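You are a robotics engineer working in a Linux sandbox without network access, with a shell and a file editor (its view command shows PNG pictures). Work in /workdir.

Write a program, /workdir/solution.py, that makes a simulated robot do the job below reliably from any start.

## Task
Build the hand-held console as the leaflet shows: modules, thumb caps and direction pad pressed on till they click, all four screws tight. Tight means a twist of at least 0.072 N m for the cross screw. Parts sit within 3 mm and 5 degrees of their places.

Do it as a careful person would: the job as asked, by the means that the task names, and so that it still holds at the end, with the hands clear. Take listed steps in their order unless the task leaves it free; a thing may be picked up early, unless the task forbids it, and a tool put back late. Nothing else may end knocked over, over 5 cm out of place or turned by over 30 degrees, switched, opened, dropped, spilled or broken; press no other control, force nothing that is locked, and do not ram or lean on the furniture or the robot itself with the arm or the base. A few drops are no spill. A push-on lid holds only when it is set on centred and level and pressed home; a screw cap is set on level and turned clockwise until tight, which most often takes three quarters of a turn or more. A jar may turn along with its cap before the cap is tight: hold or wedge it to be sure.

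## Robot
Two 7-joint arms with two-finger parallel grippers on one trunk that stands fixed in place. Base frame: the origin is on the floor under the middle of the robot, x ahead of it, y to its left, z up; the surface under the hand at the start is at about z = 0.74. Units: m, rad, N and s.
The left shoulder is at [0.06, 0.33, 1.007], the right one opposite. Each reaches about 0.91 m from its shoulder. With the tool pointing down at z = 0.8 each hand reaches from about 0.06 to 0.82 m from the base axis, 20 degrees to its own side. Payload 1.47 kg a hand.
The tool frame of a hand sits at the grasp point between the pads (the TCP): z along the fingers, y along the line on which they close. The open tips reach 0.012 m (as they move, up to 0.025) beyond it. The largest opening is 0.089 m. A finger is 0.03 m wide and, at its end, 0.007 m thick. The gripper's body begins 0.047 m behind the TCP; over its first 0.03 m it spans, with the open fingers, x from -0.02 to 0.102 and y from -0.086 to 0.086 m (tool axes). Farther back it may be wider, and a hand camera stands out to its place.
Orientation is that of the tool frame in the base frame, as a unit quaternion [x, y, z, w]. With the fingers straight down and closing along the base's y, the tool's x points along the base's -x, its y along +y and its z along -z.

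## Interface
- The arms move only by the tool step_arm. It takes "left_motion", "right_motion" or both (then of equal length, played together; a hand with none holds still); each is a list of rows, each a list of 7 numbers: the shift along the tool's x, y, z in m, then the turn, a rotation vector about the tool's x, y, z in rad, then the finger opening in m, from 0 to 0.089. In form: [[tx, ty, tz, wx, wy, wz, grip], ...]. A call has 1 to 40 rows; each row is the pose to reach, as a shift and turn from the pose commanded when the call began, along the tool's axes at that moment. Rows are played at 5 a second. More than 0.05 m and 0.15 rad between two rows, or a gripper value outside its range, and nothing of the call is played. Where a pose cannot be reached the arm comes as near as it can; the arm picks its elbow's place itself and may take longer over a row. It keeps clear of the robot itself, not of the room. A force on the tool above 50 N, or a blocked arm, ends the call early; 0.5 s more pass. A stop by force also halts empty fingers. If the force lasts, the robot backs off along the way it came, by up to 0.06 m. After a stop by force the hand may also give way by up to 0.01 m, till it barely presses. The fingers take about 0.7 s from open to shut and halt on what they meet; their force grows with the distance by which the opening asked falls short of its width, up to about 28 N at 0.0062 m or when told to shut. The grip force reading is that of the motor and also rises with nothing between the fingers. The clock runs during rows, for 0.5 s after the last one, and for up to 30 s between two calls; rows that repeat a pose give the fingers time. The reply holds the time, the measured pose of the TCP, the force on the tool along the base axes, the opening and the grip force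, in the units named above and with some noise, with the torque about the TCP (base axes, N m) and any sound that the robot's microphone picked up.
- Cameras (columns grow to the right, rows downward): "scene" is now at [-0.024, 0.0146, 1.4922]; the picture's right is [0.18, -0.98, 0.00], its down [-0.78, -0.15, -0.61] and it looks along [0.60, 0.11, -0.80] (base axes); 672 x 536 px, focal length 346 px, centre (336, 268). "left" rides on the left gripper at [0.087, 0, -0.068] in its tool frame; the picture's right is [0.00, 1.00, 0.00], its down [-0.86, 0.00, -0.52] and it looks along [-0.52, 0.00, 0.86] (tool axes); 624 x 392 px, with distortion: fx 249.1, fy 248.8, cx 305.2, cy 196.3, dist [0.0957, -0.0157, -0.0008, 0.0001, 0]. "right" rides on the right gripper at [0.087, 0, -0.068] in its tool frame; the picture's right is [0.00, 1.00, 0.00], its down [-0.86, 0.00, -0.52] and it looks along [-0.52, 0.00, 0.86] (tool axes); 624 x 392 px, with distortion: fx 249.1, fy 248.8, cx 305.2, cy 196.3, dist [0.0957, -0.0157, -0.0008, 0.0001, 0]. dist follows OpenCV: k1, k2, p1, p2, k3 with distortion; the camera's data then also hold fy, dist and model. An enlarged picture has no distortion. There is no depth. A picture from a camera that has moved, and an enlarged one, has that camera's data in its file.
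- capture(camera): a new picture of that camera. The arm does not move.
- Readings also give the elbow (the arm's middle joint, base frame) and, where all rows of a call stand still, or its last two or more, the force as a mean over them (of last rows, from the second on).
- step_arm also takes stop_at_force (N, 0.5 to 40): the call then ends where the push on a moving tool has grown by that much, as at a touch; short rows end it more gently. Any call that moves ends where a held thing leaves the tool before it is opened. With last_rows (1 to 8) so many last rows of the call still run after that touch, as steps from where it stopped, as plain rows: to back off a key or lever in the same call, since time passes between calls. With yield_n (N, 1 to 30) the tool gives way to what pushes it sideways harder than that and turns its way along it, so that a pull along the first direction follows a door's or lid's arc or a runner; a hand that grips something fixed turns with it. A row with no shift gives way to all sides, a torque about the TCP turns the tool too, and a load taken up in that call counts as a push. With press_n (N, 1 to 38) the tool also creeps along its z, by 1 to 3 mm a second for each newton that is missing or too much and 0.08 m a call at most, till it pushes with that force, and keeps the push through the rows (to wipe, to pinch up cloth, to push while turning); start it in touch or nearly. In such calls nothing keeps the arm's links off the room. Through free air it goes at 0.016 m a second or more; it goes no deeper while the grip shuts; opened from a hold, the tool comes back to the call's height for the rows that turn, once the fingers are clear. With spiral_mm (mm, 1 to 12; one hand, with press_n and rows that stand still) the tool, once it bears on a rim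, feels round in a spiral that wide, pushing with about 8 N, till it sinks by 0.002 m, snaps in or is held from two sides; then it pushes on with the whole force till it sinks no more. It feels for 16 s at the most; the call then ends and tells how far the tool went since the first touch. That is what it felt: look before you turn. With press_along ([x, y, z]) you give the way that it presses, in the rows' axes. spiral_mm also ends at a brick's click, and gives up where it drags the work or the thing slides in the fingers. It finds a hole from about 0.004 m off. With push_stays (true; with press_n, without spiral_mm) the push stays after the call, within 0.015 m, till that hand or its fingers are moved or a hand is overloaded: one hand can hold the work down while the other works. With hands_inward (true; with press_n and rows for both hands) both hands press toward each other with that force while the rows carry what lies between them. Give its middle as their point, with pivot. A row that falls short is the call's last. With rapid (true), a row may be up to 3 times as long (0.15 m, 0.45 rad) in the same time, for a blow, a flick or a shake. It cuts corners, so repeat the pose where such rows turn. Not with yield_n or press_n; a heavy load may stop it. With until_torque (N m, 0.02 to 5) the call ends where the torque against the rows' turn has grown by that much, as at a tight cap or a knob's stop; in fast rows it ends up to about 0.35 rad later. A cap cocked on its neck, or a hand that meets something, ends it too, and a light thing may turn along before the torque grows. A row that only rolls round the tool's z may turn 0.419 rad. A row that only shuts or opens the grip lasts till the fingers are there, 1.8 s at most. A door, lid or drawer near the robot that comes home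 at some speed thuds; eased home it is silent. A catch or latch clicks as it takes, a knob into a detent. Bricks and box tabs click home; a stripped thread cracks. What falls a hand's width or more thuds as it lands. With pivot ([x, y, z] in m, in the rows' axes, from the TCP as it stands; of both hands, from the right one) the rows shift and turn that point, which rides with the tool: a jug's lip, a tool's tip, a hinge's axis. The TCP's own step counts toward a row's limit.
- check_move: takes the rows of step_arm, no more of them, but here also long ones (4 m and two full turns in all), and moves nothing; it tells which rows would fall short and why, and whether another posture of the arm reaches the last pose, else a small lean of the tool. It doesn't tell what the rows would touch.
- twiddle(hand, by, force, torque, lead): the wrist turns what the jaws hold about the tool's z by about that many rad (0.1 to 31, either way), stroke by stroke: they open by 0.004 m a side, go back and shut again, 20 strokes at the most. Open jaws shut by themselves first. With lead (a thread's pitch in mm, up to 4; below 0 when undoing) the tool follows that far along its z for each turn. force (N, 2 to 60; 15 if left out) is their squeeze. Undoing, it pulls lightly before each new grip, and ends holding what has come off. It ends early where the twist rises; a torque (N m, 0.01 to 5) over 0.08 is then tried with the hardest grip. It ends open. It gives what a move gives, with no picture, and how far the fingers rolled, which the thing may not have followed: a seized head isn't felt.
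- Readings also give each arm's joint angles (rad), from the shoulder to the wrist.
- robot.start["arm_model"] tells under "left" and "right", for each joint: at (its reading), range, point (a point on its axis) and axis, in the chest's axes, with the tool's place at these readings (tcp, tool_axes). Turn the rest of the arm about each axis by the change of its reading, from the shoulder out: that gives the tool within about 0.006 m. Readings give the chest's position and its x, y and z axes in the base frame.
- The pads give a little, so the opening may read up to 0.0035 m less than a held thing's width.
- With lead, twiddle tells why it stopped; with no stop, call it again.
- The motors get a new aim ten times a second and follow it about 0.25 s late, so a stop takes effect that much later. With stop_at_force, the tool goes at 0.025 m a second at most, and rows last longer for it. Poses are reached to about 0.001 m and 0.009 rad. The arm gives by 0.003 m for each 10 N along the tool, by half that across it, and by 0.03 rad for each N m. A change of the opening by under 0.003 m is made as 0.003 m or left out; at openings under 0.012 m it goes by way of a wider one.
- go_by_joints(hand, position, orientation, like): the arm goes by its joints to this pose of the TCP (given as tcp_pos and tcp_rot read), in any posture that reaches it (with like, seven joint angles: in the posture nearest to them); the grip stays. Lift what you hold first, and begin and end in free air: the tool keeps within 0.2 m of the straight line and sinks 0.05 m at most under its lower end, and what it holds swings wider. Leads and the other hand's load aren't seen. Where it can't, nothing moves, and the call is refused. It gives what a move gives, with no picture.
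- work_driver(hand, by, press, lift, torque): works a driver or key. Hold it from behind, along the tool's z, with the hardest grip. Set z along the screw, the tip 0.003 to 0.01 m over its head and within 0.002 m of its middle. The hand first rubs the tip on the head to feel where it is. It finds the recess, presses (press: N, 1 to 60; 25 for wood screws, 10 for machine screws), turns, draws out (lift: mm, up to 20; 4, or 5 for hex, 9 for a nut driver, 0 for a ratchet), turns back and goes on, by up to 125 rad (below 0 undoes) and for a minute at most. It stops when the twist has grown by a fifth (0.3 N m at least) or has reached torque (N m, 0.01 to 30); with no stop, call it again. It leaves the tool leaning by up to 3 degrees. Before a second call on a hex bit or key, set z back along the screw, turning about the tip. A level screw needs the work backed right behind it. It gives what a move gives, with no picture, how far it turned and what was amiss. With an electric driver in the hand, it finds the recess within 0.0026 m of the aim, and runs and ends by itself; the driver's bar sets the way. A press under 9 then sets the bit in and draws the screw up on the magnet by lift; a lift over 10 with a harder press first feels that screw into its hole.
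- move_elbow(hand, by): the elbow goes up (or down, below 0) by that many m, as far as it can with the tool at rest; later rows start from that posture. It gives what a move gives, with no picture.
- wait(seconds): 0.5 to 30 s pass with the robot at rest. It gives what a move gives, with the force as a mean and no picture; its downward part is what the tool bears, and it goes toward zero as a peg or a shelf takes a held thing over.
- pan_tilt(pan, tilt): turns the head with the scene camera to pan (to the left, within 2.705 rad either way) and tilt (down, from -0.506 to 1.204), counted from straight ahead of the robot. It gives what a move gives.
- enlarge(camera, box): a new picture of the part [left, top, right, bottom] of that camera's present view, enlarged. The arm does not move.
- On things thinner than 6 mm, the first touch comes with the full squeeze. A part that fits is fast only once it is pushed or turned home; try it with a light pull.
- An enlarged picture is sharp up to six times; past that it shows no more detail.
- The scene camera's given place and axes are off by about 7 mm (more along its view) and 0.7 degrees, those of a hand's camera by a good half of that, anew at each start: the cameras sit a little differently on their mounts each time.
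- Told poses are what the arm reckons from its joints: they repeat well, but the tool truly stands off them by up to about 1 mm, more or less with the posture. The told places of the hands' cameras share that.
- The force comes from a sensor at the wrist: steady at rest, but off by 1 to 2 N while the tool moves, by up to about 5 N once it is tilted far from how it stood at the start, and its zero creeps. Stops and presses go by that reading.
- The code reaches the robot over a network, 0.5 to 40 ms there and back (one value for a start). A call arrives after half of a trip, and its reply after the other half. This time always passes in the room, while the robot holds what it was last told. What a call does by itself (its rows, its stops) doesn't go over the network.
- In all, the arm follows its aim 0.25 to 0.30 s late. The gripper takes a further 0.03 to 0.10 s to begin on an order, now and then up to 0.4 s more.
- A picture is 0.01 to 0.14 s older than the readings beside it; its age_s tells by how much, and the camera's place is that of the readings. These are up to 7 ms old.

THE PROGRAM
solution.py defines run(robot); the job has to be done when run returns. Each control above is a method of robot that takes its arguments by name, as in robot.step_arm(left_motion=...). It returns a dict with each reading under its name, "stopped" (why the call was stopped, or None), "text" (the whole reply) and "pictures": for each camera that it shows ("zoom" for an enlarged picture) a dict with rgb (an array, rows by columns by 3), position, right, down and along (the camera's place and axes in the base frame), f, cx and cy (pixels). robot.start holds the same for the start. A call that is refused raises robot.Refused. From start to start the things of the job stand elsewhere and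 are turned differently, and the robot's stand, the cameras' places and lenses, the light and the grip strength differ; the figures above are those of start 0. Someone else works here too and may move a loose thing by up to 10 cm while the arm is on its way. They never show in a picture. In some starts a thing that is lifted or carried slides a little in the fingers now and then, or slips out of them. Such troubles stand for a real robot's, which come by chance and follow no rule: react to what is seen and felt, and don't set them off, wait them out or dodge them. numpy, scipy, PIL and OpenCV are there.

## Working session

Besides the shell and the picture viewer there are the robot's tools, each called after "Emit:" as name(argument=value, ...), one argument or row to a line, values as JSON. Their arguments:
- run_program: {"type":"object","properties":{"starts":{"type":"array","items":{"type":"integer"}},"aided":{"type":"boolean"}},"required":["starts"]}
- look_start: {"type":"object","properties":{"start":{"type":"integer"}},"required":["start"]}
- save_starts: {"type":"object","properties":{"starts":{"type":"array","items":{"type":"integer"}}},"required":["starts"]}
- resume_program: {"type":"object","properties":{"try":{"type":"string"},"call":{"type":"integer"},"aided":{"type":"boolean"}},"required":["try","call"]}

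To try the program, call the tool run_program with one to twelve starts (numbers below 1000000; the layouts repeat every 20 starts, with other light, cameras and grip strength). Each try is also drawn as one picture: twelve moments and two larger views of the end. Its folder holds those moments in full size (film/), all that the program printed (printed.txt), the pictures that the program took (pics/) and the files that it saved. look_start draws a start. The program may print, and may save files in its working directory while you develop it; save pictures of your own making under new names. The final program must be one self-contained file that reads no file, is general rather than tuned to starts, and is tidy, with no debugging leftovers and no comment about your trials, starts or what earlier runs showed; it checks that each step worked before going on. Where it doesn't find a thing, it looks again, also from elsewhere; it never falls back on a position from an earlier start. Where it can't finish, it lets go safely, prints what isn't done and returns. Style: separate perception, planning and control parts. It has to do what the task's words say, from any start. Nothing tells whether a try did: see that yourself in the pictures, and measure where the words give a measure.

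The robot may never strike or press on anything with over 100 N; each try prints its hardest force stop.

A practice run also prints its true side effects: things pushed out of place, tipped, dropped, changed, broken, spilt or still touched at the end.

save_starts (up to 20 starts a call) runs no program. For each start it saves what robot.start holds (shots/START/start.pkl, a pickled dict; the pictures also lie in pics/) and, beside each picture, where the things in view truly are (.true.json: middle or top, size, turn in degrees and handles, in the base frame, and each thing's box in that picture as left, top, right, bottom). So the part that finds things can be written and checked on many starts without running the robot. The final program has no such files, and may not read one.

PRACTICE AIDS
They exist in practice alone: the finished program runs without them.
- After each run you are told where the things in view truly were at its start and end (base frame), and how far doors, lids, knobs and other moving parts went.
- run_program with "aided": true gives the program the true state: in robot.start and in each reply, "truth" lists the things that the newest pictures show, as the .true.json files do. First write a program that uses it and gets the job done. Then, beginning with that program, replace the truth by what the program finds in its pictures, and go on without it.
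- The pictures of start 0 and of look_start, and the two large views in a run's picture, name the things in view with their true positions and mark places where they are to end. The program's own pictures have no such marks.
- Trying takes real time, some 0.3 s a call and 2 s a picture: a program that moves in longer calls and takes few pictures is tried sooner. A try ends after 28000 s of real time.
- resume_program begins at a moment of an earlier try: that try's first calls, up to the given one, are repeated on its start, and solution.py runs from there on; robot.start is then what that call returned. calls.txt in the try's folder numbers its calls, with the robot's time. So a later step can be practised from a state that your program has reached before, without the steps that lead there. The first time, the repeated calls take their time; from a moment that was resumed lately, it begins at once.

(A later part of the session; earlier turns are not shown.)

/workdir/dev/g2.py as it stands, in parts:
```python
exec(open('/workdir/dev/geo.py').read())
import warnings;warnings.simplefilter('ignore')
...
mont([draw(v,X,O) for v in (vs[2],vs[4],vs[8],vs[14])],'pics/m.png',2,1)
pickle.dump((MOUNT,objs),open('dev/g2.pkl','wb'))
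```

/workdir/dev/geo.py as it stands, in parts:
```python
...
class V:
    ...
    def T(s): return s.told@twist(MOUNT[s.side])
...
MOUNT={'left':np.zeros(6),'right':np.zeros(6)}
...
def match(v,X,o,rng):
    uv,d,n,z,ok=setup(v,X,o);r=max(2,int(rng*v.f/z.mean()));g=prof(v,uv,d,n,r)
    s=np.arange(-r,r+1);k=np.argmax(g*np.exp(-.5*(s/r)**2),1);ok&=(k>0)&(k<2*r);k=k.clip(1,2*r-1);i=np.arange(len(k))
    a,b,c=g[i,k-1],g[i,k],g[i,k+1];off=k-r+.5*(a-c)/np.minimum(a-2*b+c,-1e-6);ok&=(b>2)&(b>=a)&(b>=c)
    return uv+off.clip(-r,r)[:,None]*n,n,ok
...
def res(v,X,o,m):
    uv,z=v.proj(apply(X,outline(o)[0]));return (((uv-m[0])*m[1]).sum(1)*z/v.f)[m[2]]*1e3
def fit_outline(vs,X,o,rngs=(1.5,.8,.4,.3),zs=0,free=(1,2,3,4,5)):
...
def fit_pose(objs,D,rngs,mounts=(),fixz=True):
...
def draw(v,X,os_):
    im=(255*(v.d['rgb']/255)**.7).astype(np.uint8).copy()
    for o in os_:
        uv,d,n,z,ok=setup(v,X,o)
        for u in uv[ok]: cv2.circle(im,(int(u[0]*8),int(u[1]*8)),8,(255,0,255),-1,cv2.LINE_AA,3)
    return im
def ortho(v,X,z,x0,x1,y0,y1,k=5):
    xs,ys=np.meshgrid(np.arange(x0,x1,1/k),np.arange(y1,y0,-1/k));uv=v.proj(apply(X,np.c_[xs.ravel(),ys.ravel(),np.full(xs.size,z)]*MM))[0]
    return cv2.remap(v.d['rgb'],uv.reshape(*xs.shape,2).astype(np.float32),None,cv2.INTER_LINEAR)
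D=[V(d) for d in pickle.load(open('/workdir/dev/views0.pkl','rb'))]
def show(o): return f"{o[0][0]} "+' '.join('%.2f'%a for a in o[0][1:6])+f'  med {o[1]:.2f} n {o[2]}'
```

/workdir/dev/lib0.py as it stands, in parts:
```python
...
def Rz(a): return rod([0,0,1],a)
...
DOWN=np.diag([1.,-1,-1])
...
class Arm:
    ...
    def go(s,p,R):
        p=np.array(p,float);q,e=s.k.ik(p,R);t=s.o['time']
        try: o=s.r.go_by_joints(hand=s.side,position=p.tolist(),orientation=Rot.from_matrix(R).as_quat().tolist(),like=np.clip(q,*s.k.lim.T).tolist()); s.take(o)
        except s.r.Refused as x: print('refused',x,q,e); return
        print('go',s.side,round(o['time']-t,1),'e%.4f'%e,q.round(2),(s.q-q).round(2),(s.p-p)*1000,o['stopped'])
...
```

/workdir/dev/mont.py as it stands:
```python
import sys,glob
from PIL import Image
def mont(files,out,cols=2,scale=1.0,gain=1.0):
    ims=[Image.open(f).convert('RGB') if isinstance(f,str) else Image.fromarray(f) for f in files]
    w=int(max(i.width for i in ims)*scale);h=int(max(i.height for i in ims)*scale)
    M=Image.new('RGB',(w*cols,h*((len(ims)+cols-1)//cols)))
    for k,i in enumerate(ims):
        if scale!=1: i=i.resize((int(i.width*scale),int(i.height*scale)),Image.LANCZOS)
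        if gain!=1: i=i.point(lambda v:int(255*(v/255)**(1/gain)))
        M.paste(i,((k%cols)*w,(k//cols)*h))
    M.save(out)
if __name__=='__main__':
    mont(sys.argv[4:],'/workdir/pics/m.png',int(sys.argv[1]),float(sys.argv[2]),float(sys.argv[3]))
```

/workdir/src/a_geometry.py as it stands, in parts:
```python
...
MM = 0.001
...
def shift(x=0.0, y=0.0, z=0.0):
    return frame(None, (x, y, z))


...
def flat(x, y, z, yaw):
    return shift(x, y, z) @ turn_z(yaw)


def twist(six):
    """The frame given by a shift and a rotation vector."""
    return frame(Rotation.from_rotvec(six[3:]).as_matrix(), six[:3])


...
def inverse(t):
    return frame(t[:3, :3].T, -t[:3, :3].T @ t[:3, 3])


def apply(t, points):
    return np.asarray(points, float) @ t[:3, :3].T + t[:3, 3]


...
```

View /workdir/pics/m.png

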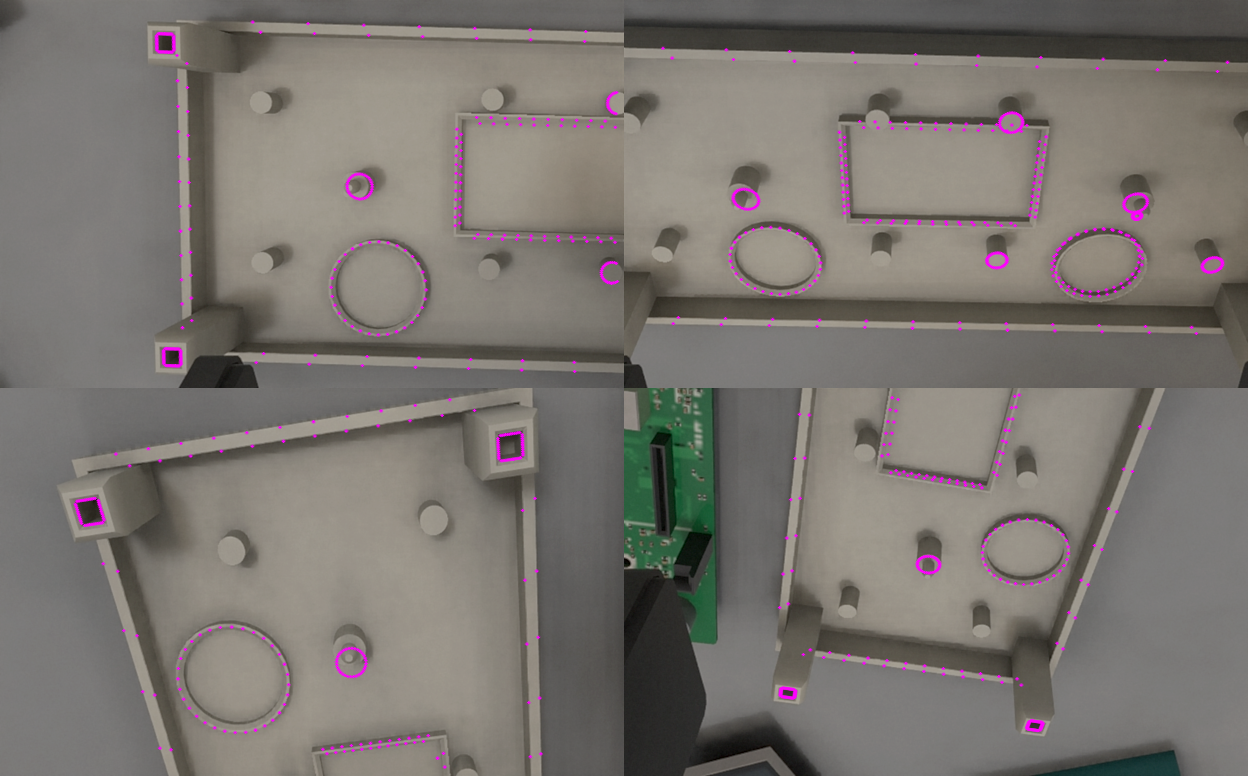

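```bash
cd /workdir; cat > dev/g3.py <<'E'
exec(open('/workdir/dev/geo.py').read())
import warnings;warnings.simplefilter('ignore')
M,objs=pickle.load(open('dev/g2.pkl','rb'));MOUNT.update(M)
back=[('r',0,0,240,110,15),('r',0,0,234,104,15)]+[('r',a*110.65,b*45.65,5,5,40) for a in(-1,1) for b in (-1,1)]+[('c',s*x,y,6.9,0,14) for x,y in[(94,-22),(94,30),(20,-22),(20,33)] for s in(-1,1)]
objs['back']=[[.57415,.106,.7398,np.radians(-91.45)],back]
Dl=[v for v in D if v.side=='left']
fit_pose(objs,Dl,(.8,.5,.4),['left']);X=flat(*objs['back'][0])
o2={'back':[list(objs['back'][0]),back[:1]]};Dr=[v for v in D if v.side=='right']
fit_pose(o2,Dr,(8,6,4,3,2),['right']);o2['back'][1]=back;fit_pose(o2,Dr,(3,2,1,.6,.4),['right'])
vs=[v for v in Dl if v.tag=='back']
for o in [('c',57.5,-31,32.5,0,7),('c',-57.5,-31,32.5,0,7),('c',57.5,-31,29.3,0,7),('c',-57.5,-31,29.3,0,7),('c',57.5,-31,29.3,0,3,-1),('r',0,7,64.5,40.5,6),('r',0,7,61.3,37.3,6),('r',0,7,61.3,37.3,3,-1),('c',62,4,8,0,14),('c',-62,4,8,0,14),('c',62,4,2,0,20),('c',-62,4,2,0,20),('r',110.65,45.65,12.3,12.3,38.5),('r',0,0,234,104,3,-1)]:
    print(show(fit_outline(vs,X,o,(.6,.4,.3,.3))))
o3={'board':[[.688,.121,.754,np.radians(-90)],[('r',0,0,204,64,1.6)]]}
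fit_pose(o3,Dl,(3,2,1,.6,.4));Xb=flat(*o3['board'][0]);vb=[v for v in Dl if v.tag=='board']
im=np.hstack([ortho(vb[2],Xb,1.6,-110,-35,-40,40,6),ortho(vb[1],Xb,1.6,-35,35,-40,40,6),ortho(vb[0],Xb,1.6,35,110,-40,40,6)])
im=(255*(im/255)**.65).astype(np.uint8)
for x in range(-100,101,10): cv2.putText(im,str(x),((x+110)*6-12,15),0,.4,(255,255,0));cv2.line(im,((x+110)*6,20),((x+110)*6,30),(255,255,0))
for y in range(-30,31,10): cv2.putText(im,str(y),(0,(40-y)*6+4),0,.4,(255,255,0))
im2=np.hstack([ortho(vs[2],X,7,-80,-35,-50,10,6),ortho(vs[1],X,6,-35,35,-25,35,6),ortho(vs[3],X,14,50,75,-25,35,6),ortho(vs[12],X,14,50,75,-25,35,6),ortho(vs[3],X,40,90,145,-60,0,6)])
cv2.imwrite('pics/m.png',np.vstack([im,im2])[...,::-1])
print(apply(inverse(Xb),vb[1].T()[:3,3])*1e3)
objs.update(o3);pickle.dump((MOUNT,objs),open('dev/g3.pkl','wb'))
E
time python3 dev/g3.py
```

```text
med 0.079 6159 {'front': array([447.01, 409.84, 740.06, -62.81]), 'back': array([574.14, 106.09, 739.82, -91.51])} {'left': array([-1.72, -2.18, -4.49,  3.03,  2.42, -2.03])}
med 0.108 262 {'back': array([571.33, 106.12, 738.54, -90.9 ])} {'right': array([ -2.9 ,   2.81,  -9.08,   2.06,   5.91, -18.6 ])}
med 0.073 2899 {'back': array([571.47, 107.73, 738.45, -90.69])} {'right': array([ -3.  ,   0.09,  -3.4 ,   0.06,   6.53, -22.53])}
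c 57.92 -31.05 32.80 0.00 7.33  med 0.07 n 308
c -57.58 -30.97 31.88 0.00 7.06  med 0.08 n 305
c 57.52 -30.80 29.80 0.00 5.73  med 0.10 n 252
c -57.43 -30.83 30.01 0.00 5.83  med 0.11 n 244
c 57.50 -30.88 28.49 0.00 4.30  med 0.12 n 156
r -0.02 7.34 64.66 40.39 6.49  med 0.06 n 413
r -0.06 6.86 61.76 36.81 5.90  med 0.08 n 489
r -0.03 -10.69 61.60 1.19 3.01  med 0.04 n 303
c 62.55 4.14 7.32 0.00 14.23  med 0.13 n 163
c -62.13 3.74 7.97 0.00 14.42  med 0.25 n 123
c 62.12 3.93 2.07 0.00 20.19  med 0.13 n 128
c -62.03 3.86 2.31 0.00 19.88  med 0.10 n 153
r 110.58 45.65 11.96 11.80 39.10  med 0.05 n 127
r 0.17 0.05 233.41 103.67 4.15  med 0.06 n 258
med 0.05 240 {'board': array([688.23, 121.02, 754.65, -89.11])} {}
[ -1.99   1.69 224.34]
real	0m15.728s
user	0m17.460s
sys	0m0.559s
```

View /workdir/pics/m.png

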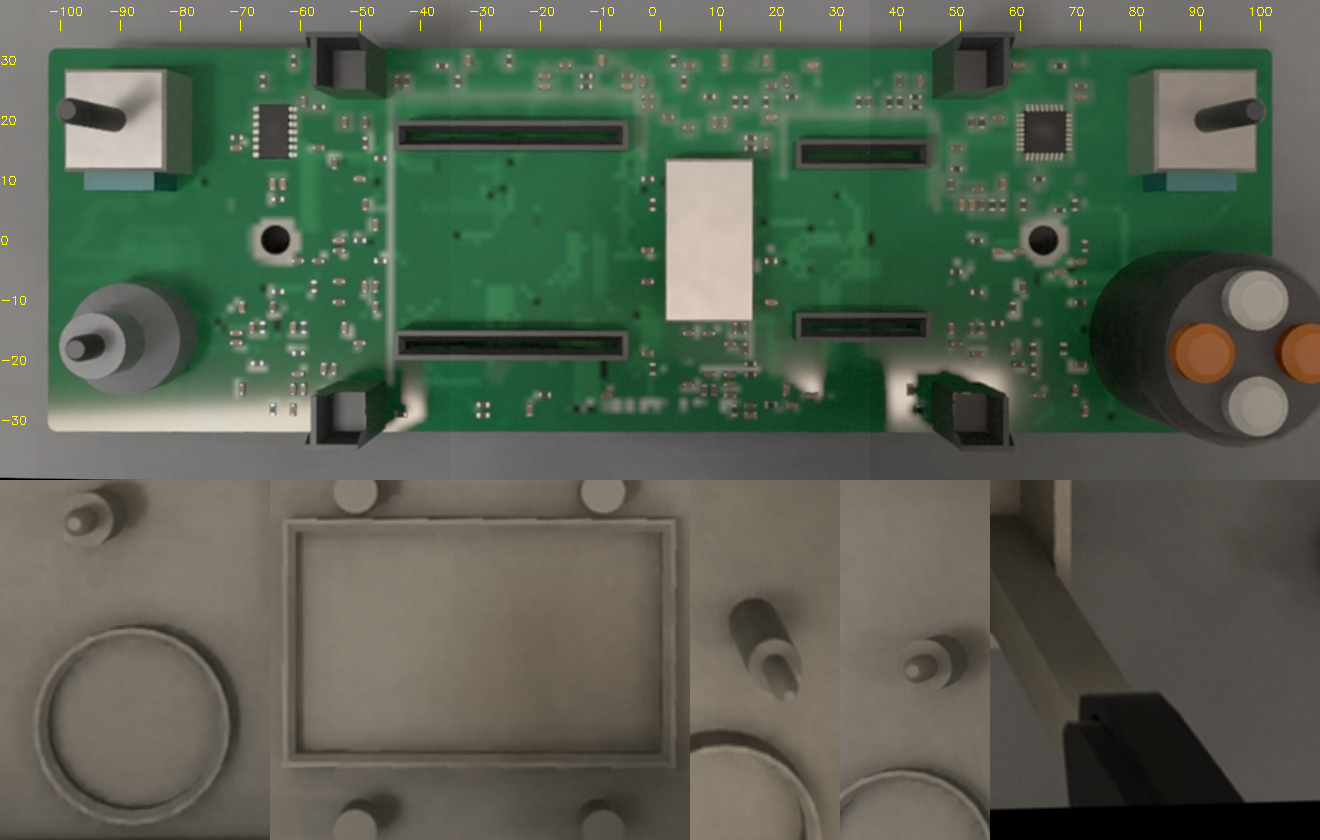

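```bash
cd /workdir; cat > dev/g4.py <<'E'
exec(open('/workdir/dev/geo.py').read())
import warnings;warnings.simplefilter('ignore')
M,objs=pickle.load(open('dev/g3.pkl','rb'));MOUNT.update(M)
X=flat(*objs['board'][0]);vs=[v for v in D if v.tag=='board']
O=[]
for o,zs in [(('c',64,0,4.8,0,1.6),0),(('c',-64,0,4.8,0,1.6),0),(('r',-24,17,37.5,4.6,8),2),(('r',-24,-17,37.5,4.6,8),2),(('r',33.3,14,21.7,4.6,8),2),(('r',33.3,-14,21.7,4.6,8),2),(('r',7.6,0,13.7,25.5,14),3),(('r',-86,19,16,16,13.6),2),(('r',86,19,16,16,13.6),2),
   (('c',86,19,2.5,0,32),2),(('c',-86,19,2.5,0,32),2),(('c',-86,-16,2.5,0,27),4),(('c',-86,-16,10,0,18),3),(('c',-86,-16,18,0,9),3),(('c',86,-16,28,0,28),3),(('c',86,-8,8,0,32),2),(('c',78,-16,8,0,32),2),(('r',-47,26,7,7,22),3)]:
    r=fit_outline(vs,X,o,(1,.6,.4,.3),zs=zs);O.append(r[0]);print(show(r))
ims=[draw(v,X,O) for v in (vs[2],vs[12],vs[11],vs[17])]
mont(ims,'pics/m.png',2,1)
E
time python3 dev/g4.py
```

```text
c 63.89 -0.00 4.75 0.00 1.77  med 0.07 n 201
c -64.00 0.02 4.69 0.00 1.70  med 0.05 n 233
r -23.76 17.00 37.11 4.60 8.48  med 0.03 n 379
r -23.71 -17.01 37.19 4.64 8.54  med 0.03 n 334
r 33.30 14.43 21.12 3.84 8.62  med 0.07 n 402
r 32.88 -13.65 21.75 4.04 8.20  med 0.05 n 387
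r 7.87 0.06 13.75 25.83 10.79  med 0.05 n 305
r -86.10 19.13 15.97 15.52 13.30  med 0.05 n 191
r 86.04 19.23 16.15 15.67 13.02  med 0.03 n 193
c 85.98 18.97 2.73 0.00 31.07  med 0.08 n 129
c -86.38 19.03 2.96 0.00 30.88  med 0.13 n 127
c -86.16 -16.12 2.80 0.00 28.04  med 0.06 n 129
c -85.97 -16.01 9.95 0.00 22.07  med 0.05 n 141
c -86.01 -15.95 18.02 0.00 10.02  med 0.06 n 149
c 85.94 -16.19 28.64 0.00 26.05  med 0.08 n 61
c 85.98 -8.40 8.56 0.00 31.81  med 0.06 n 147
c 78.33 -16.00 8.50 0.00 31.95  med 0.06 n 150
r -46.90 26.49 7.22 5.95 17.93  med 0.06 n 220
real	0m7.500s
user	0m6.553s
sys	0m0.542s
```

View /workdir/pics/m.png

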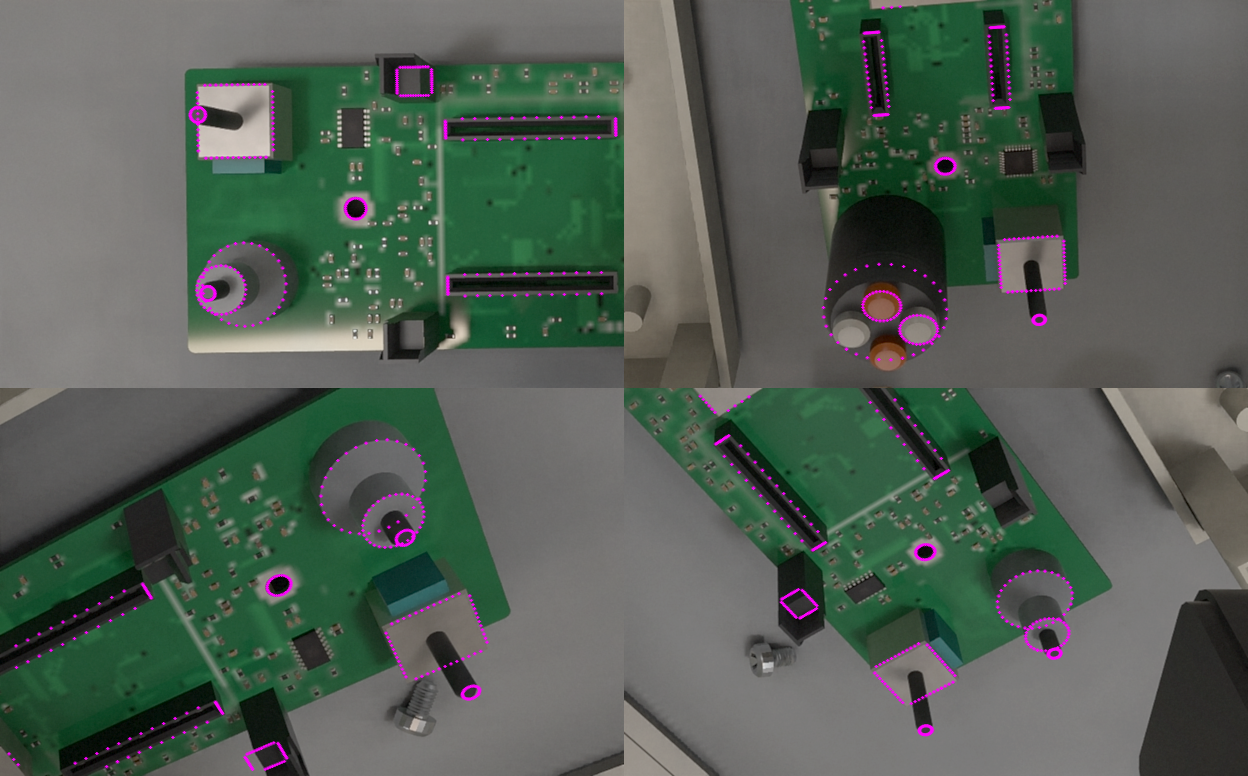

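```bash
cd /workdir; cat > dev/g5.py <<'E'
exec(open('/workdir/dev/geo.py').read())
import warnings;warnings.simplefilter('ignore')
M,objs=pickle.load(open('dev/g3.pkl','rb'));MOUNT.update(M)
r=np.radians
S={'amp':([.542,-.322,.74,r(-96)],[('r',0,0,24,34,7.6)],[('r',0,-14,10,3.2,7.6),('c',4.5,3,6.5,0,15),('c',-4.5,3,6.5,0,15),('r',0,0,24,34,6,1),('r',0,-6,9,4.4,9)]),
 'speaker':([.461,-.31,.74,0],[('c',0,0,28,0,9)],[('c',0,0,25,0,9),('c',0,0,28,0,0,1)]),
 'cap':([.413,-.238,.74,0],[('c',0,0,19,0,15)],[('c',0,0,17,0,16),('c',0,0,15,0,0,1),('c',0,0,19,0,13,1)]),
 'pad':([.518,-.083,.74,r(12)],[('r',0,0,27,8.6,13.5),('r',0,0,8.6,27,13.5)],[('r',0,0,25,8.6,14),('r',0,0,27,8.6,7,1),('c',0,0,17,0,0,1)]),
 'battery':([.385,-.046,.74,r(127)],[('r',0,0,60,36,8.5)],[('r',0,0,59,35,9),('r',0,0,60,36,0,1),('r',26,0,7,35,9),('r',-26,0,7,35,9)]),
 'screen':([.632,.345,.754,r(-59)],[('r',0,0,100,58,6)],[('r',0,0,100,58,0,1),('r',0,0,94,52,6)]),
 'proc':([.424,.12,.74,r(-41)],[('r',0,0,40,40,7.6)],[])}
ims=[]
for k,(x,main,more) in S.items():
    vs=[v for v in D if v.tag==k][:1 if k=='proc' else 9];o={k:[x,main]};fit_pose(o,vs,(3,2,1.5,1,.6,.4));X=flat(*o[k][0]);O=[]
    for a in main+more:
        t=fit_outline(vs,X,a,(.8,.5,.4,.3),free=(3,4,5) if a[1]==a[2]==0 else (1,2,3,4,5));O.append(t[0]);print('  ',show(t))
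    if k=='proc': ims.append(ortho(vs[0],X,7.6,-31,31,-19,19,10));print(apply(inverse(X),vs[0].T()[:3,3])*1e3)
    elif k!='screen': ims.append(draw(vs[2],X,O))
mont(ims,'pics/m.png',3,.8)
import json
for s in range(20):
    for t in json.load(open(f'shots/{s}/pics/000_scene.true.json'))['things']:
        if t['tilt'] and t['name']!='cross screw' or t['name']=='cross screw' and t['tilt'] not in(71,72): print(s,t['name'],t['centre'],t['tilt'],t['foot_top_z'])
E
time python3 dev/g5.py
```

```text
med 0.086 160 {'amp': array([ 540.86, -321.4 ,  739.12,  -94.7 ])} {}
   r 0.00 0.00 24.07 33.93 7.59  med 0.04 n 108
   r 0.01 -14.65 10.09 3.14 7.66  med 0.04 n 128
   c 4.21 2.96 6.40 0.00 14.71  med 0.04 n 66
   c -4.50 3.00 6.68 0.00 14.68  med 0.05 n 78
   r 0.00 0.00 25.64 35.87 7.50  med 0.02 n 46
   r -0.34 -6.27 8.94 4.24 8.51  med 0.05 n 125
med 0.078 75 {'speaker': array([ 459.74, -309.23,  738.5 ,   -1.19])} {}
   c 0.00 0.00 27.94 0.00 8.99  med 0.03 n 57
   c 0.00 0.00 25.02 0.00 8.98  med 0.09 n 67
   c 0.00 0.00 28.03 0.00 1.41  med 0.04 n 26
med 0.115 99 {'cap': array([ 411.42, -236.97,  738.15,    0.23])} {}
   c 0.00 0.00 19.03 0.00 15.03  med 0.08 n 66
   c 0.00 0.00 17.32 0.00 16.04  med 0.08 n 55
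   c 0.00 0.00 14.74 0.00 -0.30  med 0.07 n 21
   c 0.00 0.00 17.26 0.00 11.18  med 0.06 n 25
med 0.086 241 {'pad': array([516.99, -82.3 , 739.03,  13.61])} {}
   r 0.00 0.00 27.03 9.03 13.47  med 0.03 n 105
   r 0.00 0.00 8.40 27.00 13.65  med 0.02 n 71
   r 0.00 0.00 25.45 8.33 14.26  med 0.04 n 102
   r 0.00 0.00 25.04 7.25 5.52  med 0.02 n 49
   c 0.00 0.00 16.46 0.00 -0.83  med 0.04 n 20
med 0.068 97 {'battery': array([384.12, -46.25, 739.42, 128.09])} {}
   r 0.00 0.00 59.33 35.64 8.78  med 0.05 n 110
   r 0.00 0.00 59.34 35.64 8.79  med 0.06 n 113
   r 0.00 0.00 60.47 37.07 0.83  med 0.05 n 35
   r 281.39 -508.26 -502.90 -43.29 8.44  med nan n 0
   r -25.77 0.29 7.51 34.75 8.80  med 0.03 n 107
med 0.027 106 {'screen': array([633.02, 343.76, 753.88, -58.42])} {}
   r 0.00 0.00 99.12 57.54 6.53  med 0.05 n 164
   r 0.00 0.00 100.19 58.19 0.71  med 0.02 n 49
   r 0.00 0.00 92.78 51.92 6.65  med 0.06 n 53
med 0.006 40 {'proc': array([425.92, 119.58, 740.76, -40.55])} {}
   r 0.00 0.00 40.01 40.00 7.59  med 0.01 n 39
[ 12.04  11.76 179.01]
4 green main board [0.649, 0.249, 0.766] 15 [0.74, 0.793]
5 green main board [0.419, -0.087, 0.765] 16 [0.74, 0.789]
7 green main board [0.761, 0.142, 0.768] 16 [0.74, 0.797]
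15 green main board [0.699, 0.104, 0.768] 17 [0.74, 0.796]
18 green main board [0.809, 0.086, 0.771] 18 [0.74, 0.802]
real	0m4.539s
user	0m4.148s
sys	0m0.549s
```

View /workdir/pics/m.png

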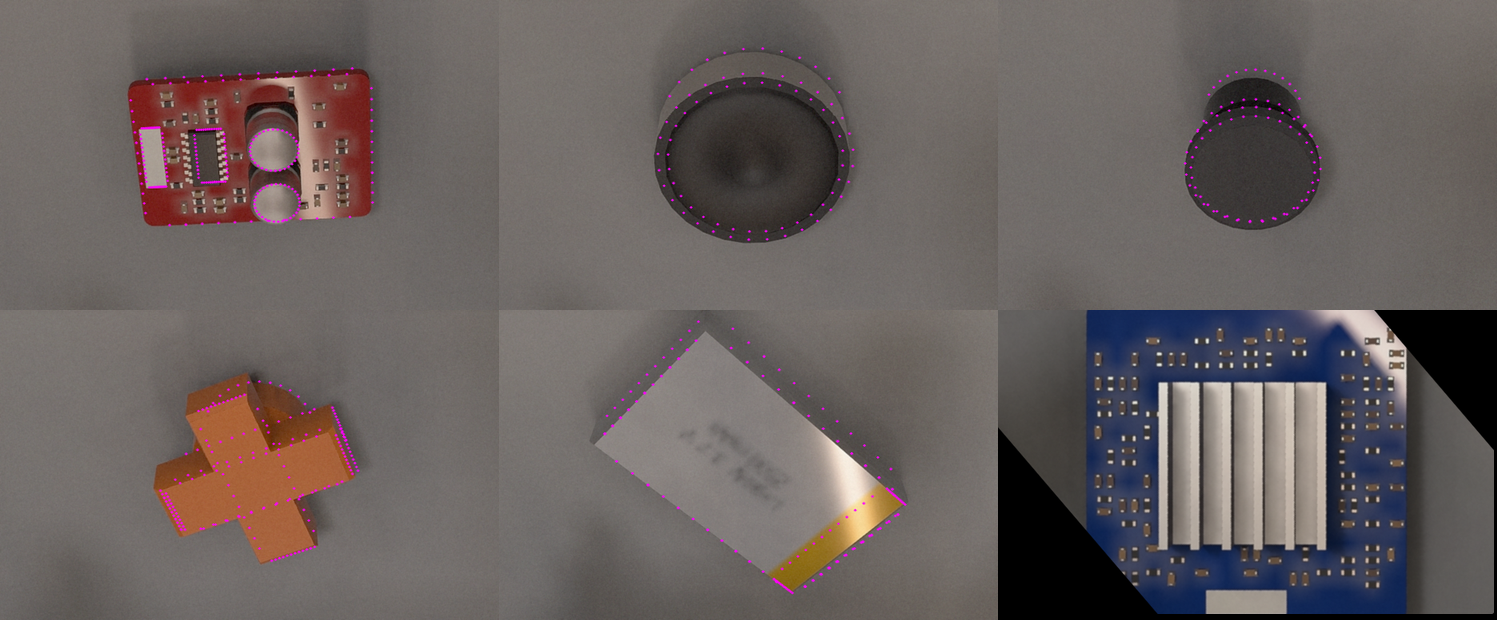

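```bash
cd /workdir; cat > dev/g6.py <<'E'
exec(open('/workdir/dev/geo.py').read())
import warnings;warnings.simplefilter('ignore')
M,objs=pickle.load(open('dev/g3.pkl','rb'));MOUNT.update(M)
r=np.radians
o={'amp':[[.54086,-.3214,.7391,r(-95)],[('r',0,0,24,34,7.6),('r',0,-14.65,10.1,3.14,7.6)]],
 'speaker':[[.4597,-.3092,.7385,0],[('c',0,0,28,0,9),('c',0,0,25,0,9)]],
 'pad':[[.517,-.0823,.739,r(13)],[('r',0,0,27,8.8,13.5),('r',0,0,8.8,27,13.5)]],
 'battery':[[.3841,-.0462,.7394,r(128)],[('r',0,0,59.4,35.6,8.8)]],
 'back':[[.5715,.1077,.7385,r(-90.7)],objs['back'][1]]}
Dr=[v for v in D if v.side=='right']
MOUNT['right'][5]=0;o['back'][0][3]=r(-92)
fit_pose(o,Dr,(3,2,1.5,1,.6,.4,.4),['right'])
# per-view pose (6 dof for big, 3 dof small) to see arm errors
def solo(vs,X,os_,dof):
    x=np.zeros(6)
    for rg in (2,1.5,1,.5,.3):
        def mk(y): z=np.zeros(6);z[dof]=y;return shift(*z[:3])@X@twist(np.r_[0,0,0,z[3:]])
        Mm=[(v,a,match(v,mk(x[dof]),a,rg*MM)) for v in vs for a in os_]
        s=least_squares(lambda y:np.concatenate([res(v,mk(y),a,m) for v,a,m in Mm]),x[dof],loss='cauchy',f_scale=rg/4,x_scale=1e-3);x[dof]=s.x
    return x*1e3,np.median(np.abs(s.fun)).round(3)
for side,k,ob in [('left','back',objs['back']),('left','front',objs['front']),('right','back',o['back'])]:
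    vs=[v for v in D if v.tag==k and v.side==side];print(side,k)
    for i in range(0,len(vs),3): print(vs[i].d['q'].round(1),*solo(vs[i:i+3],flat(*ob[0]),ob[1],[0,1,2,3,4,5]))
E
time python3 dev/g6.py
```

```text
med 0.068 3995 {'amp': array([ 541.1 , -321.64,  739.27,  -95.94]), 'speaker': array([ 459.94, -309.83,  738.81,   19.91]), 'pad': array([516.98, -82.61, 739.18,  12.85]), 'battery': array([384.39, -46.16, 739.15, 127.05]), 'back': array([571.5 , 107.77, 738.45, -91.87])} {'right': array([-0.59,  0.21, -3.44,  0.78, -3.35, -4.15])}
left back
[ 0.5  0.1 -0.   2.3 -0.5  0.4  0.9] [ 0.01  0.17 -0.28  1.75 -3.36 -0.36] 0.044
[0.4 0.6 0.  1.4 0.  1.2 0.3] [-0.1  -0.19 -0.08  0.92  1.5   0.02] 0.049
[ 0.4  0.4 -0.   1.8  0.   1.   1.7] [-0.06  0.1  -0.27  0.01 -0.17 -0.23] 0.043
[ 0.4  0.3 -0.   2.   0.   0.9  3. ] [ 0.08  0.04  0.14 -0.11 -0.99  0.7 ] 0.047
[ 0.4  0.4  0.1  1.7 -0.   1.  -0.9] [-0.03 -0.   -0.12  1.91  0.1  -0.38] 0.047
[ 0.5  0.3  0.   1.9 -0.1  0.9 -2.1] [-0.15 -0.16  0.23 -0.28 -1.53  0.3 ] 0.056
left front
[-0.2 -0.5  0.   2.9  0.3  0.3 -0.5] [ 0.07  0.34  0.12 -1.81 -0.5  -1.67] 0.081
[-0.2  0.1  0.   2.1 -0.   1.  -0.2] [ 0.14  0.08 -0.21  4.18 -0.46  0.54] 0.033
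[-0.3 -0.1 -0.   2.4  0.   0.9  1.1] [-0.08 -0.11  0.22 -1.96 -0.07 -1.46] 0.05
[-0.3 -0.3 -0.   2.5  0.   0.9  2.3] [ 0.01 -0.07 -0.21 -1.28 -0.95 -0.76] 0.054
[-0.  -0.2 -0.1  2.4 -0.   0.9 -1.5] [-0.1  -0.06  0.13  0.53 -0.35 -0.16] 0.063
[-0.2 -0.3  0.   2.6 -0.   0.8 -2.7] [-0.06  0.03  0.16  0.21 -1.34 -0.1 ] 0.051
right back
[ 0.7  0.4  0.   1.9  0.1  0.4 -0.2] [-0.37  0.36  0.12 -1.59  0.95  1.1 ] 0.038
[ 0.7  0.8 -0.   1.1  0.   1.1 -0.1] [ 0.07 -0.05 -0.05 -1.76  0.51  0.26] 0.038
[ 0.7  0.8 -0.   1.1  0.1  1.2 -1.5] [ 0.07 -0.11 -0.21  2.34 -0.13 -0.54] 0.037
[ 0.8  0.8 -0.1  1.1 -0.2  1.2  1.6] [ 0.07 -0.05  0.2  -0.15  1.68 -0.2 ] 0.047
[ 0.7  0.6 -0.   1.5  0.   1.   2.9] [-0.1  -0.    0.15  2.75  0.34  0.53] 0.043
real	0m23.402s
user	0m24.314s
sys	0m0.543s
```

```bash
cd /workdir
cat > dev/e1.py <<'E'
import sys
def run(robot):
    sys.stdout=open('log.txt','w')
    L=Arm(robot,'left'); R=Arm(robot,'right')
    R.go([0.2,-0.68,1.0],Rz(-1.2)@DOWN);L.go([0.2,0.68,1.0],Rz(1.2)@DOWN)
    robot.pan_tilt(pan=0.1,tilt=0.88)
    v=robot.capture(camera='scene')['pictures']['scene'];D=[v]
    P=np.array([[x,y,0.74] for x in(0.2,0.92) for y in(-0.5,0.7)])-v['position']
    u=P@v['right']/(P@v['along'])*v['f']+v['cx'];w=P@v['down']/(P@v['along'])*v['f']+v['cy']
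    x0,x1,y0,y1=max(u.min(),0),min(u.max(),672),max(w.min()-10,0),min(w.max(),536)
    z=1150/v['f'];W,H=672/z,536/z
    for y in np.linspace(y0,y1-H,int(np.ceil((y1-y0)/H*1.03))):
        for x in np.linspace(x0,x1-W,int(np.ceil((x1-x0)/W*1.03))):
            D.append(robot.enlarge(camera='scene',box=[x,y,x+W,y+H])['pictures']['zoom'])
    pickle.dump(D,open('survey.pkl','wb'));sys.stdout.flush();sys.stdout=sys.__stdout__
E
cat dev/lib0.py dev/e1.py > solution.py
python3 - <<'E'
import json,numpy as np
for s in range(20):
    T={}
    for c in ['scene','left','right']:
        for t in json.load(open(f'shots/{s}/pics/000_{c}.true.json'))['things']: T[(t['name'],tuple(t['centre']))]=t
    o=[]
    for (n,c),t in T.items():
        d=min(np.hypot(c[0]-.06,c[1]-.33),np.hypot(c[0]-.06,c[1]+.33))
        if d>.68:o.append(f"{n.split()[-1]} {d:.3f}")
    print(s,o,'minx %.2f'%min(c[0] for n,c in T))
E
```

```text
0 ['screw 0.764'] minx 0.39
1 [] minx 0.30
2 ['board 0.685', 'screw 0.697'] minx 0.42
3 ['cap 0.701'] minx 0.39
4 [] minx 0.32
5 ['screen 0.704', 'screw 0.709', 'screw 0.781'] minx 0.39
6 ['battery 0.725', 'screw 0.728'] minx 0.32
7 ['board 0.726', 'screen 0.717'] minx 0.36
8 ['board 0.683'] minx 0.39
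9 ['board 0.721', 'screw 0.759'] minx 0.39
10 [] minx 0.35
11 ['board 0.692', 'screw 0.731'] minx 0.38
12 ['board 0.705', 'speaker 0.728'] minx 0.35
13 ['board 0.709'] minx 0.42
14 ['board 0.701'] minx 0.33
15 [] minx 0.35
16 ['board 0.765', 'screen 0.696', 'screw 0.713'] minx 0.38
17 ['battery 0.686', 'board 0.764'] minx 0.41
18 ['board 0.788', 'screen 0.683', 'cap 0.703'] minx 0.51
19 ['board 0.706', 'screen 0.683'] minx 0.44
```

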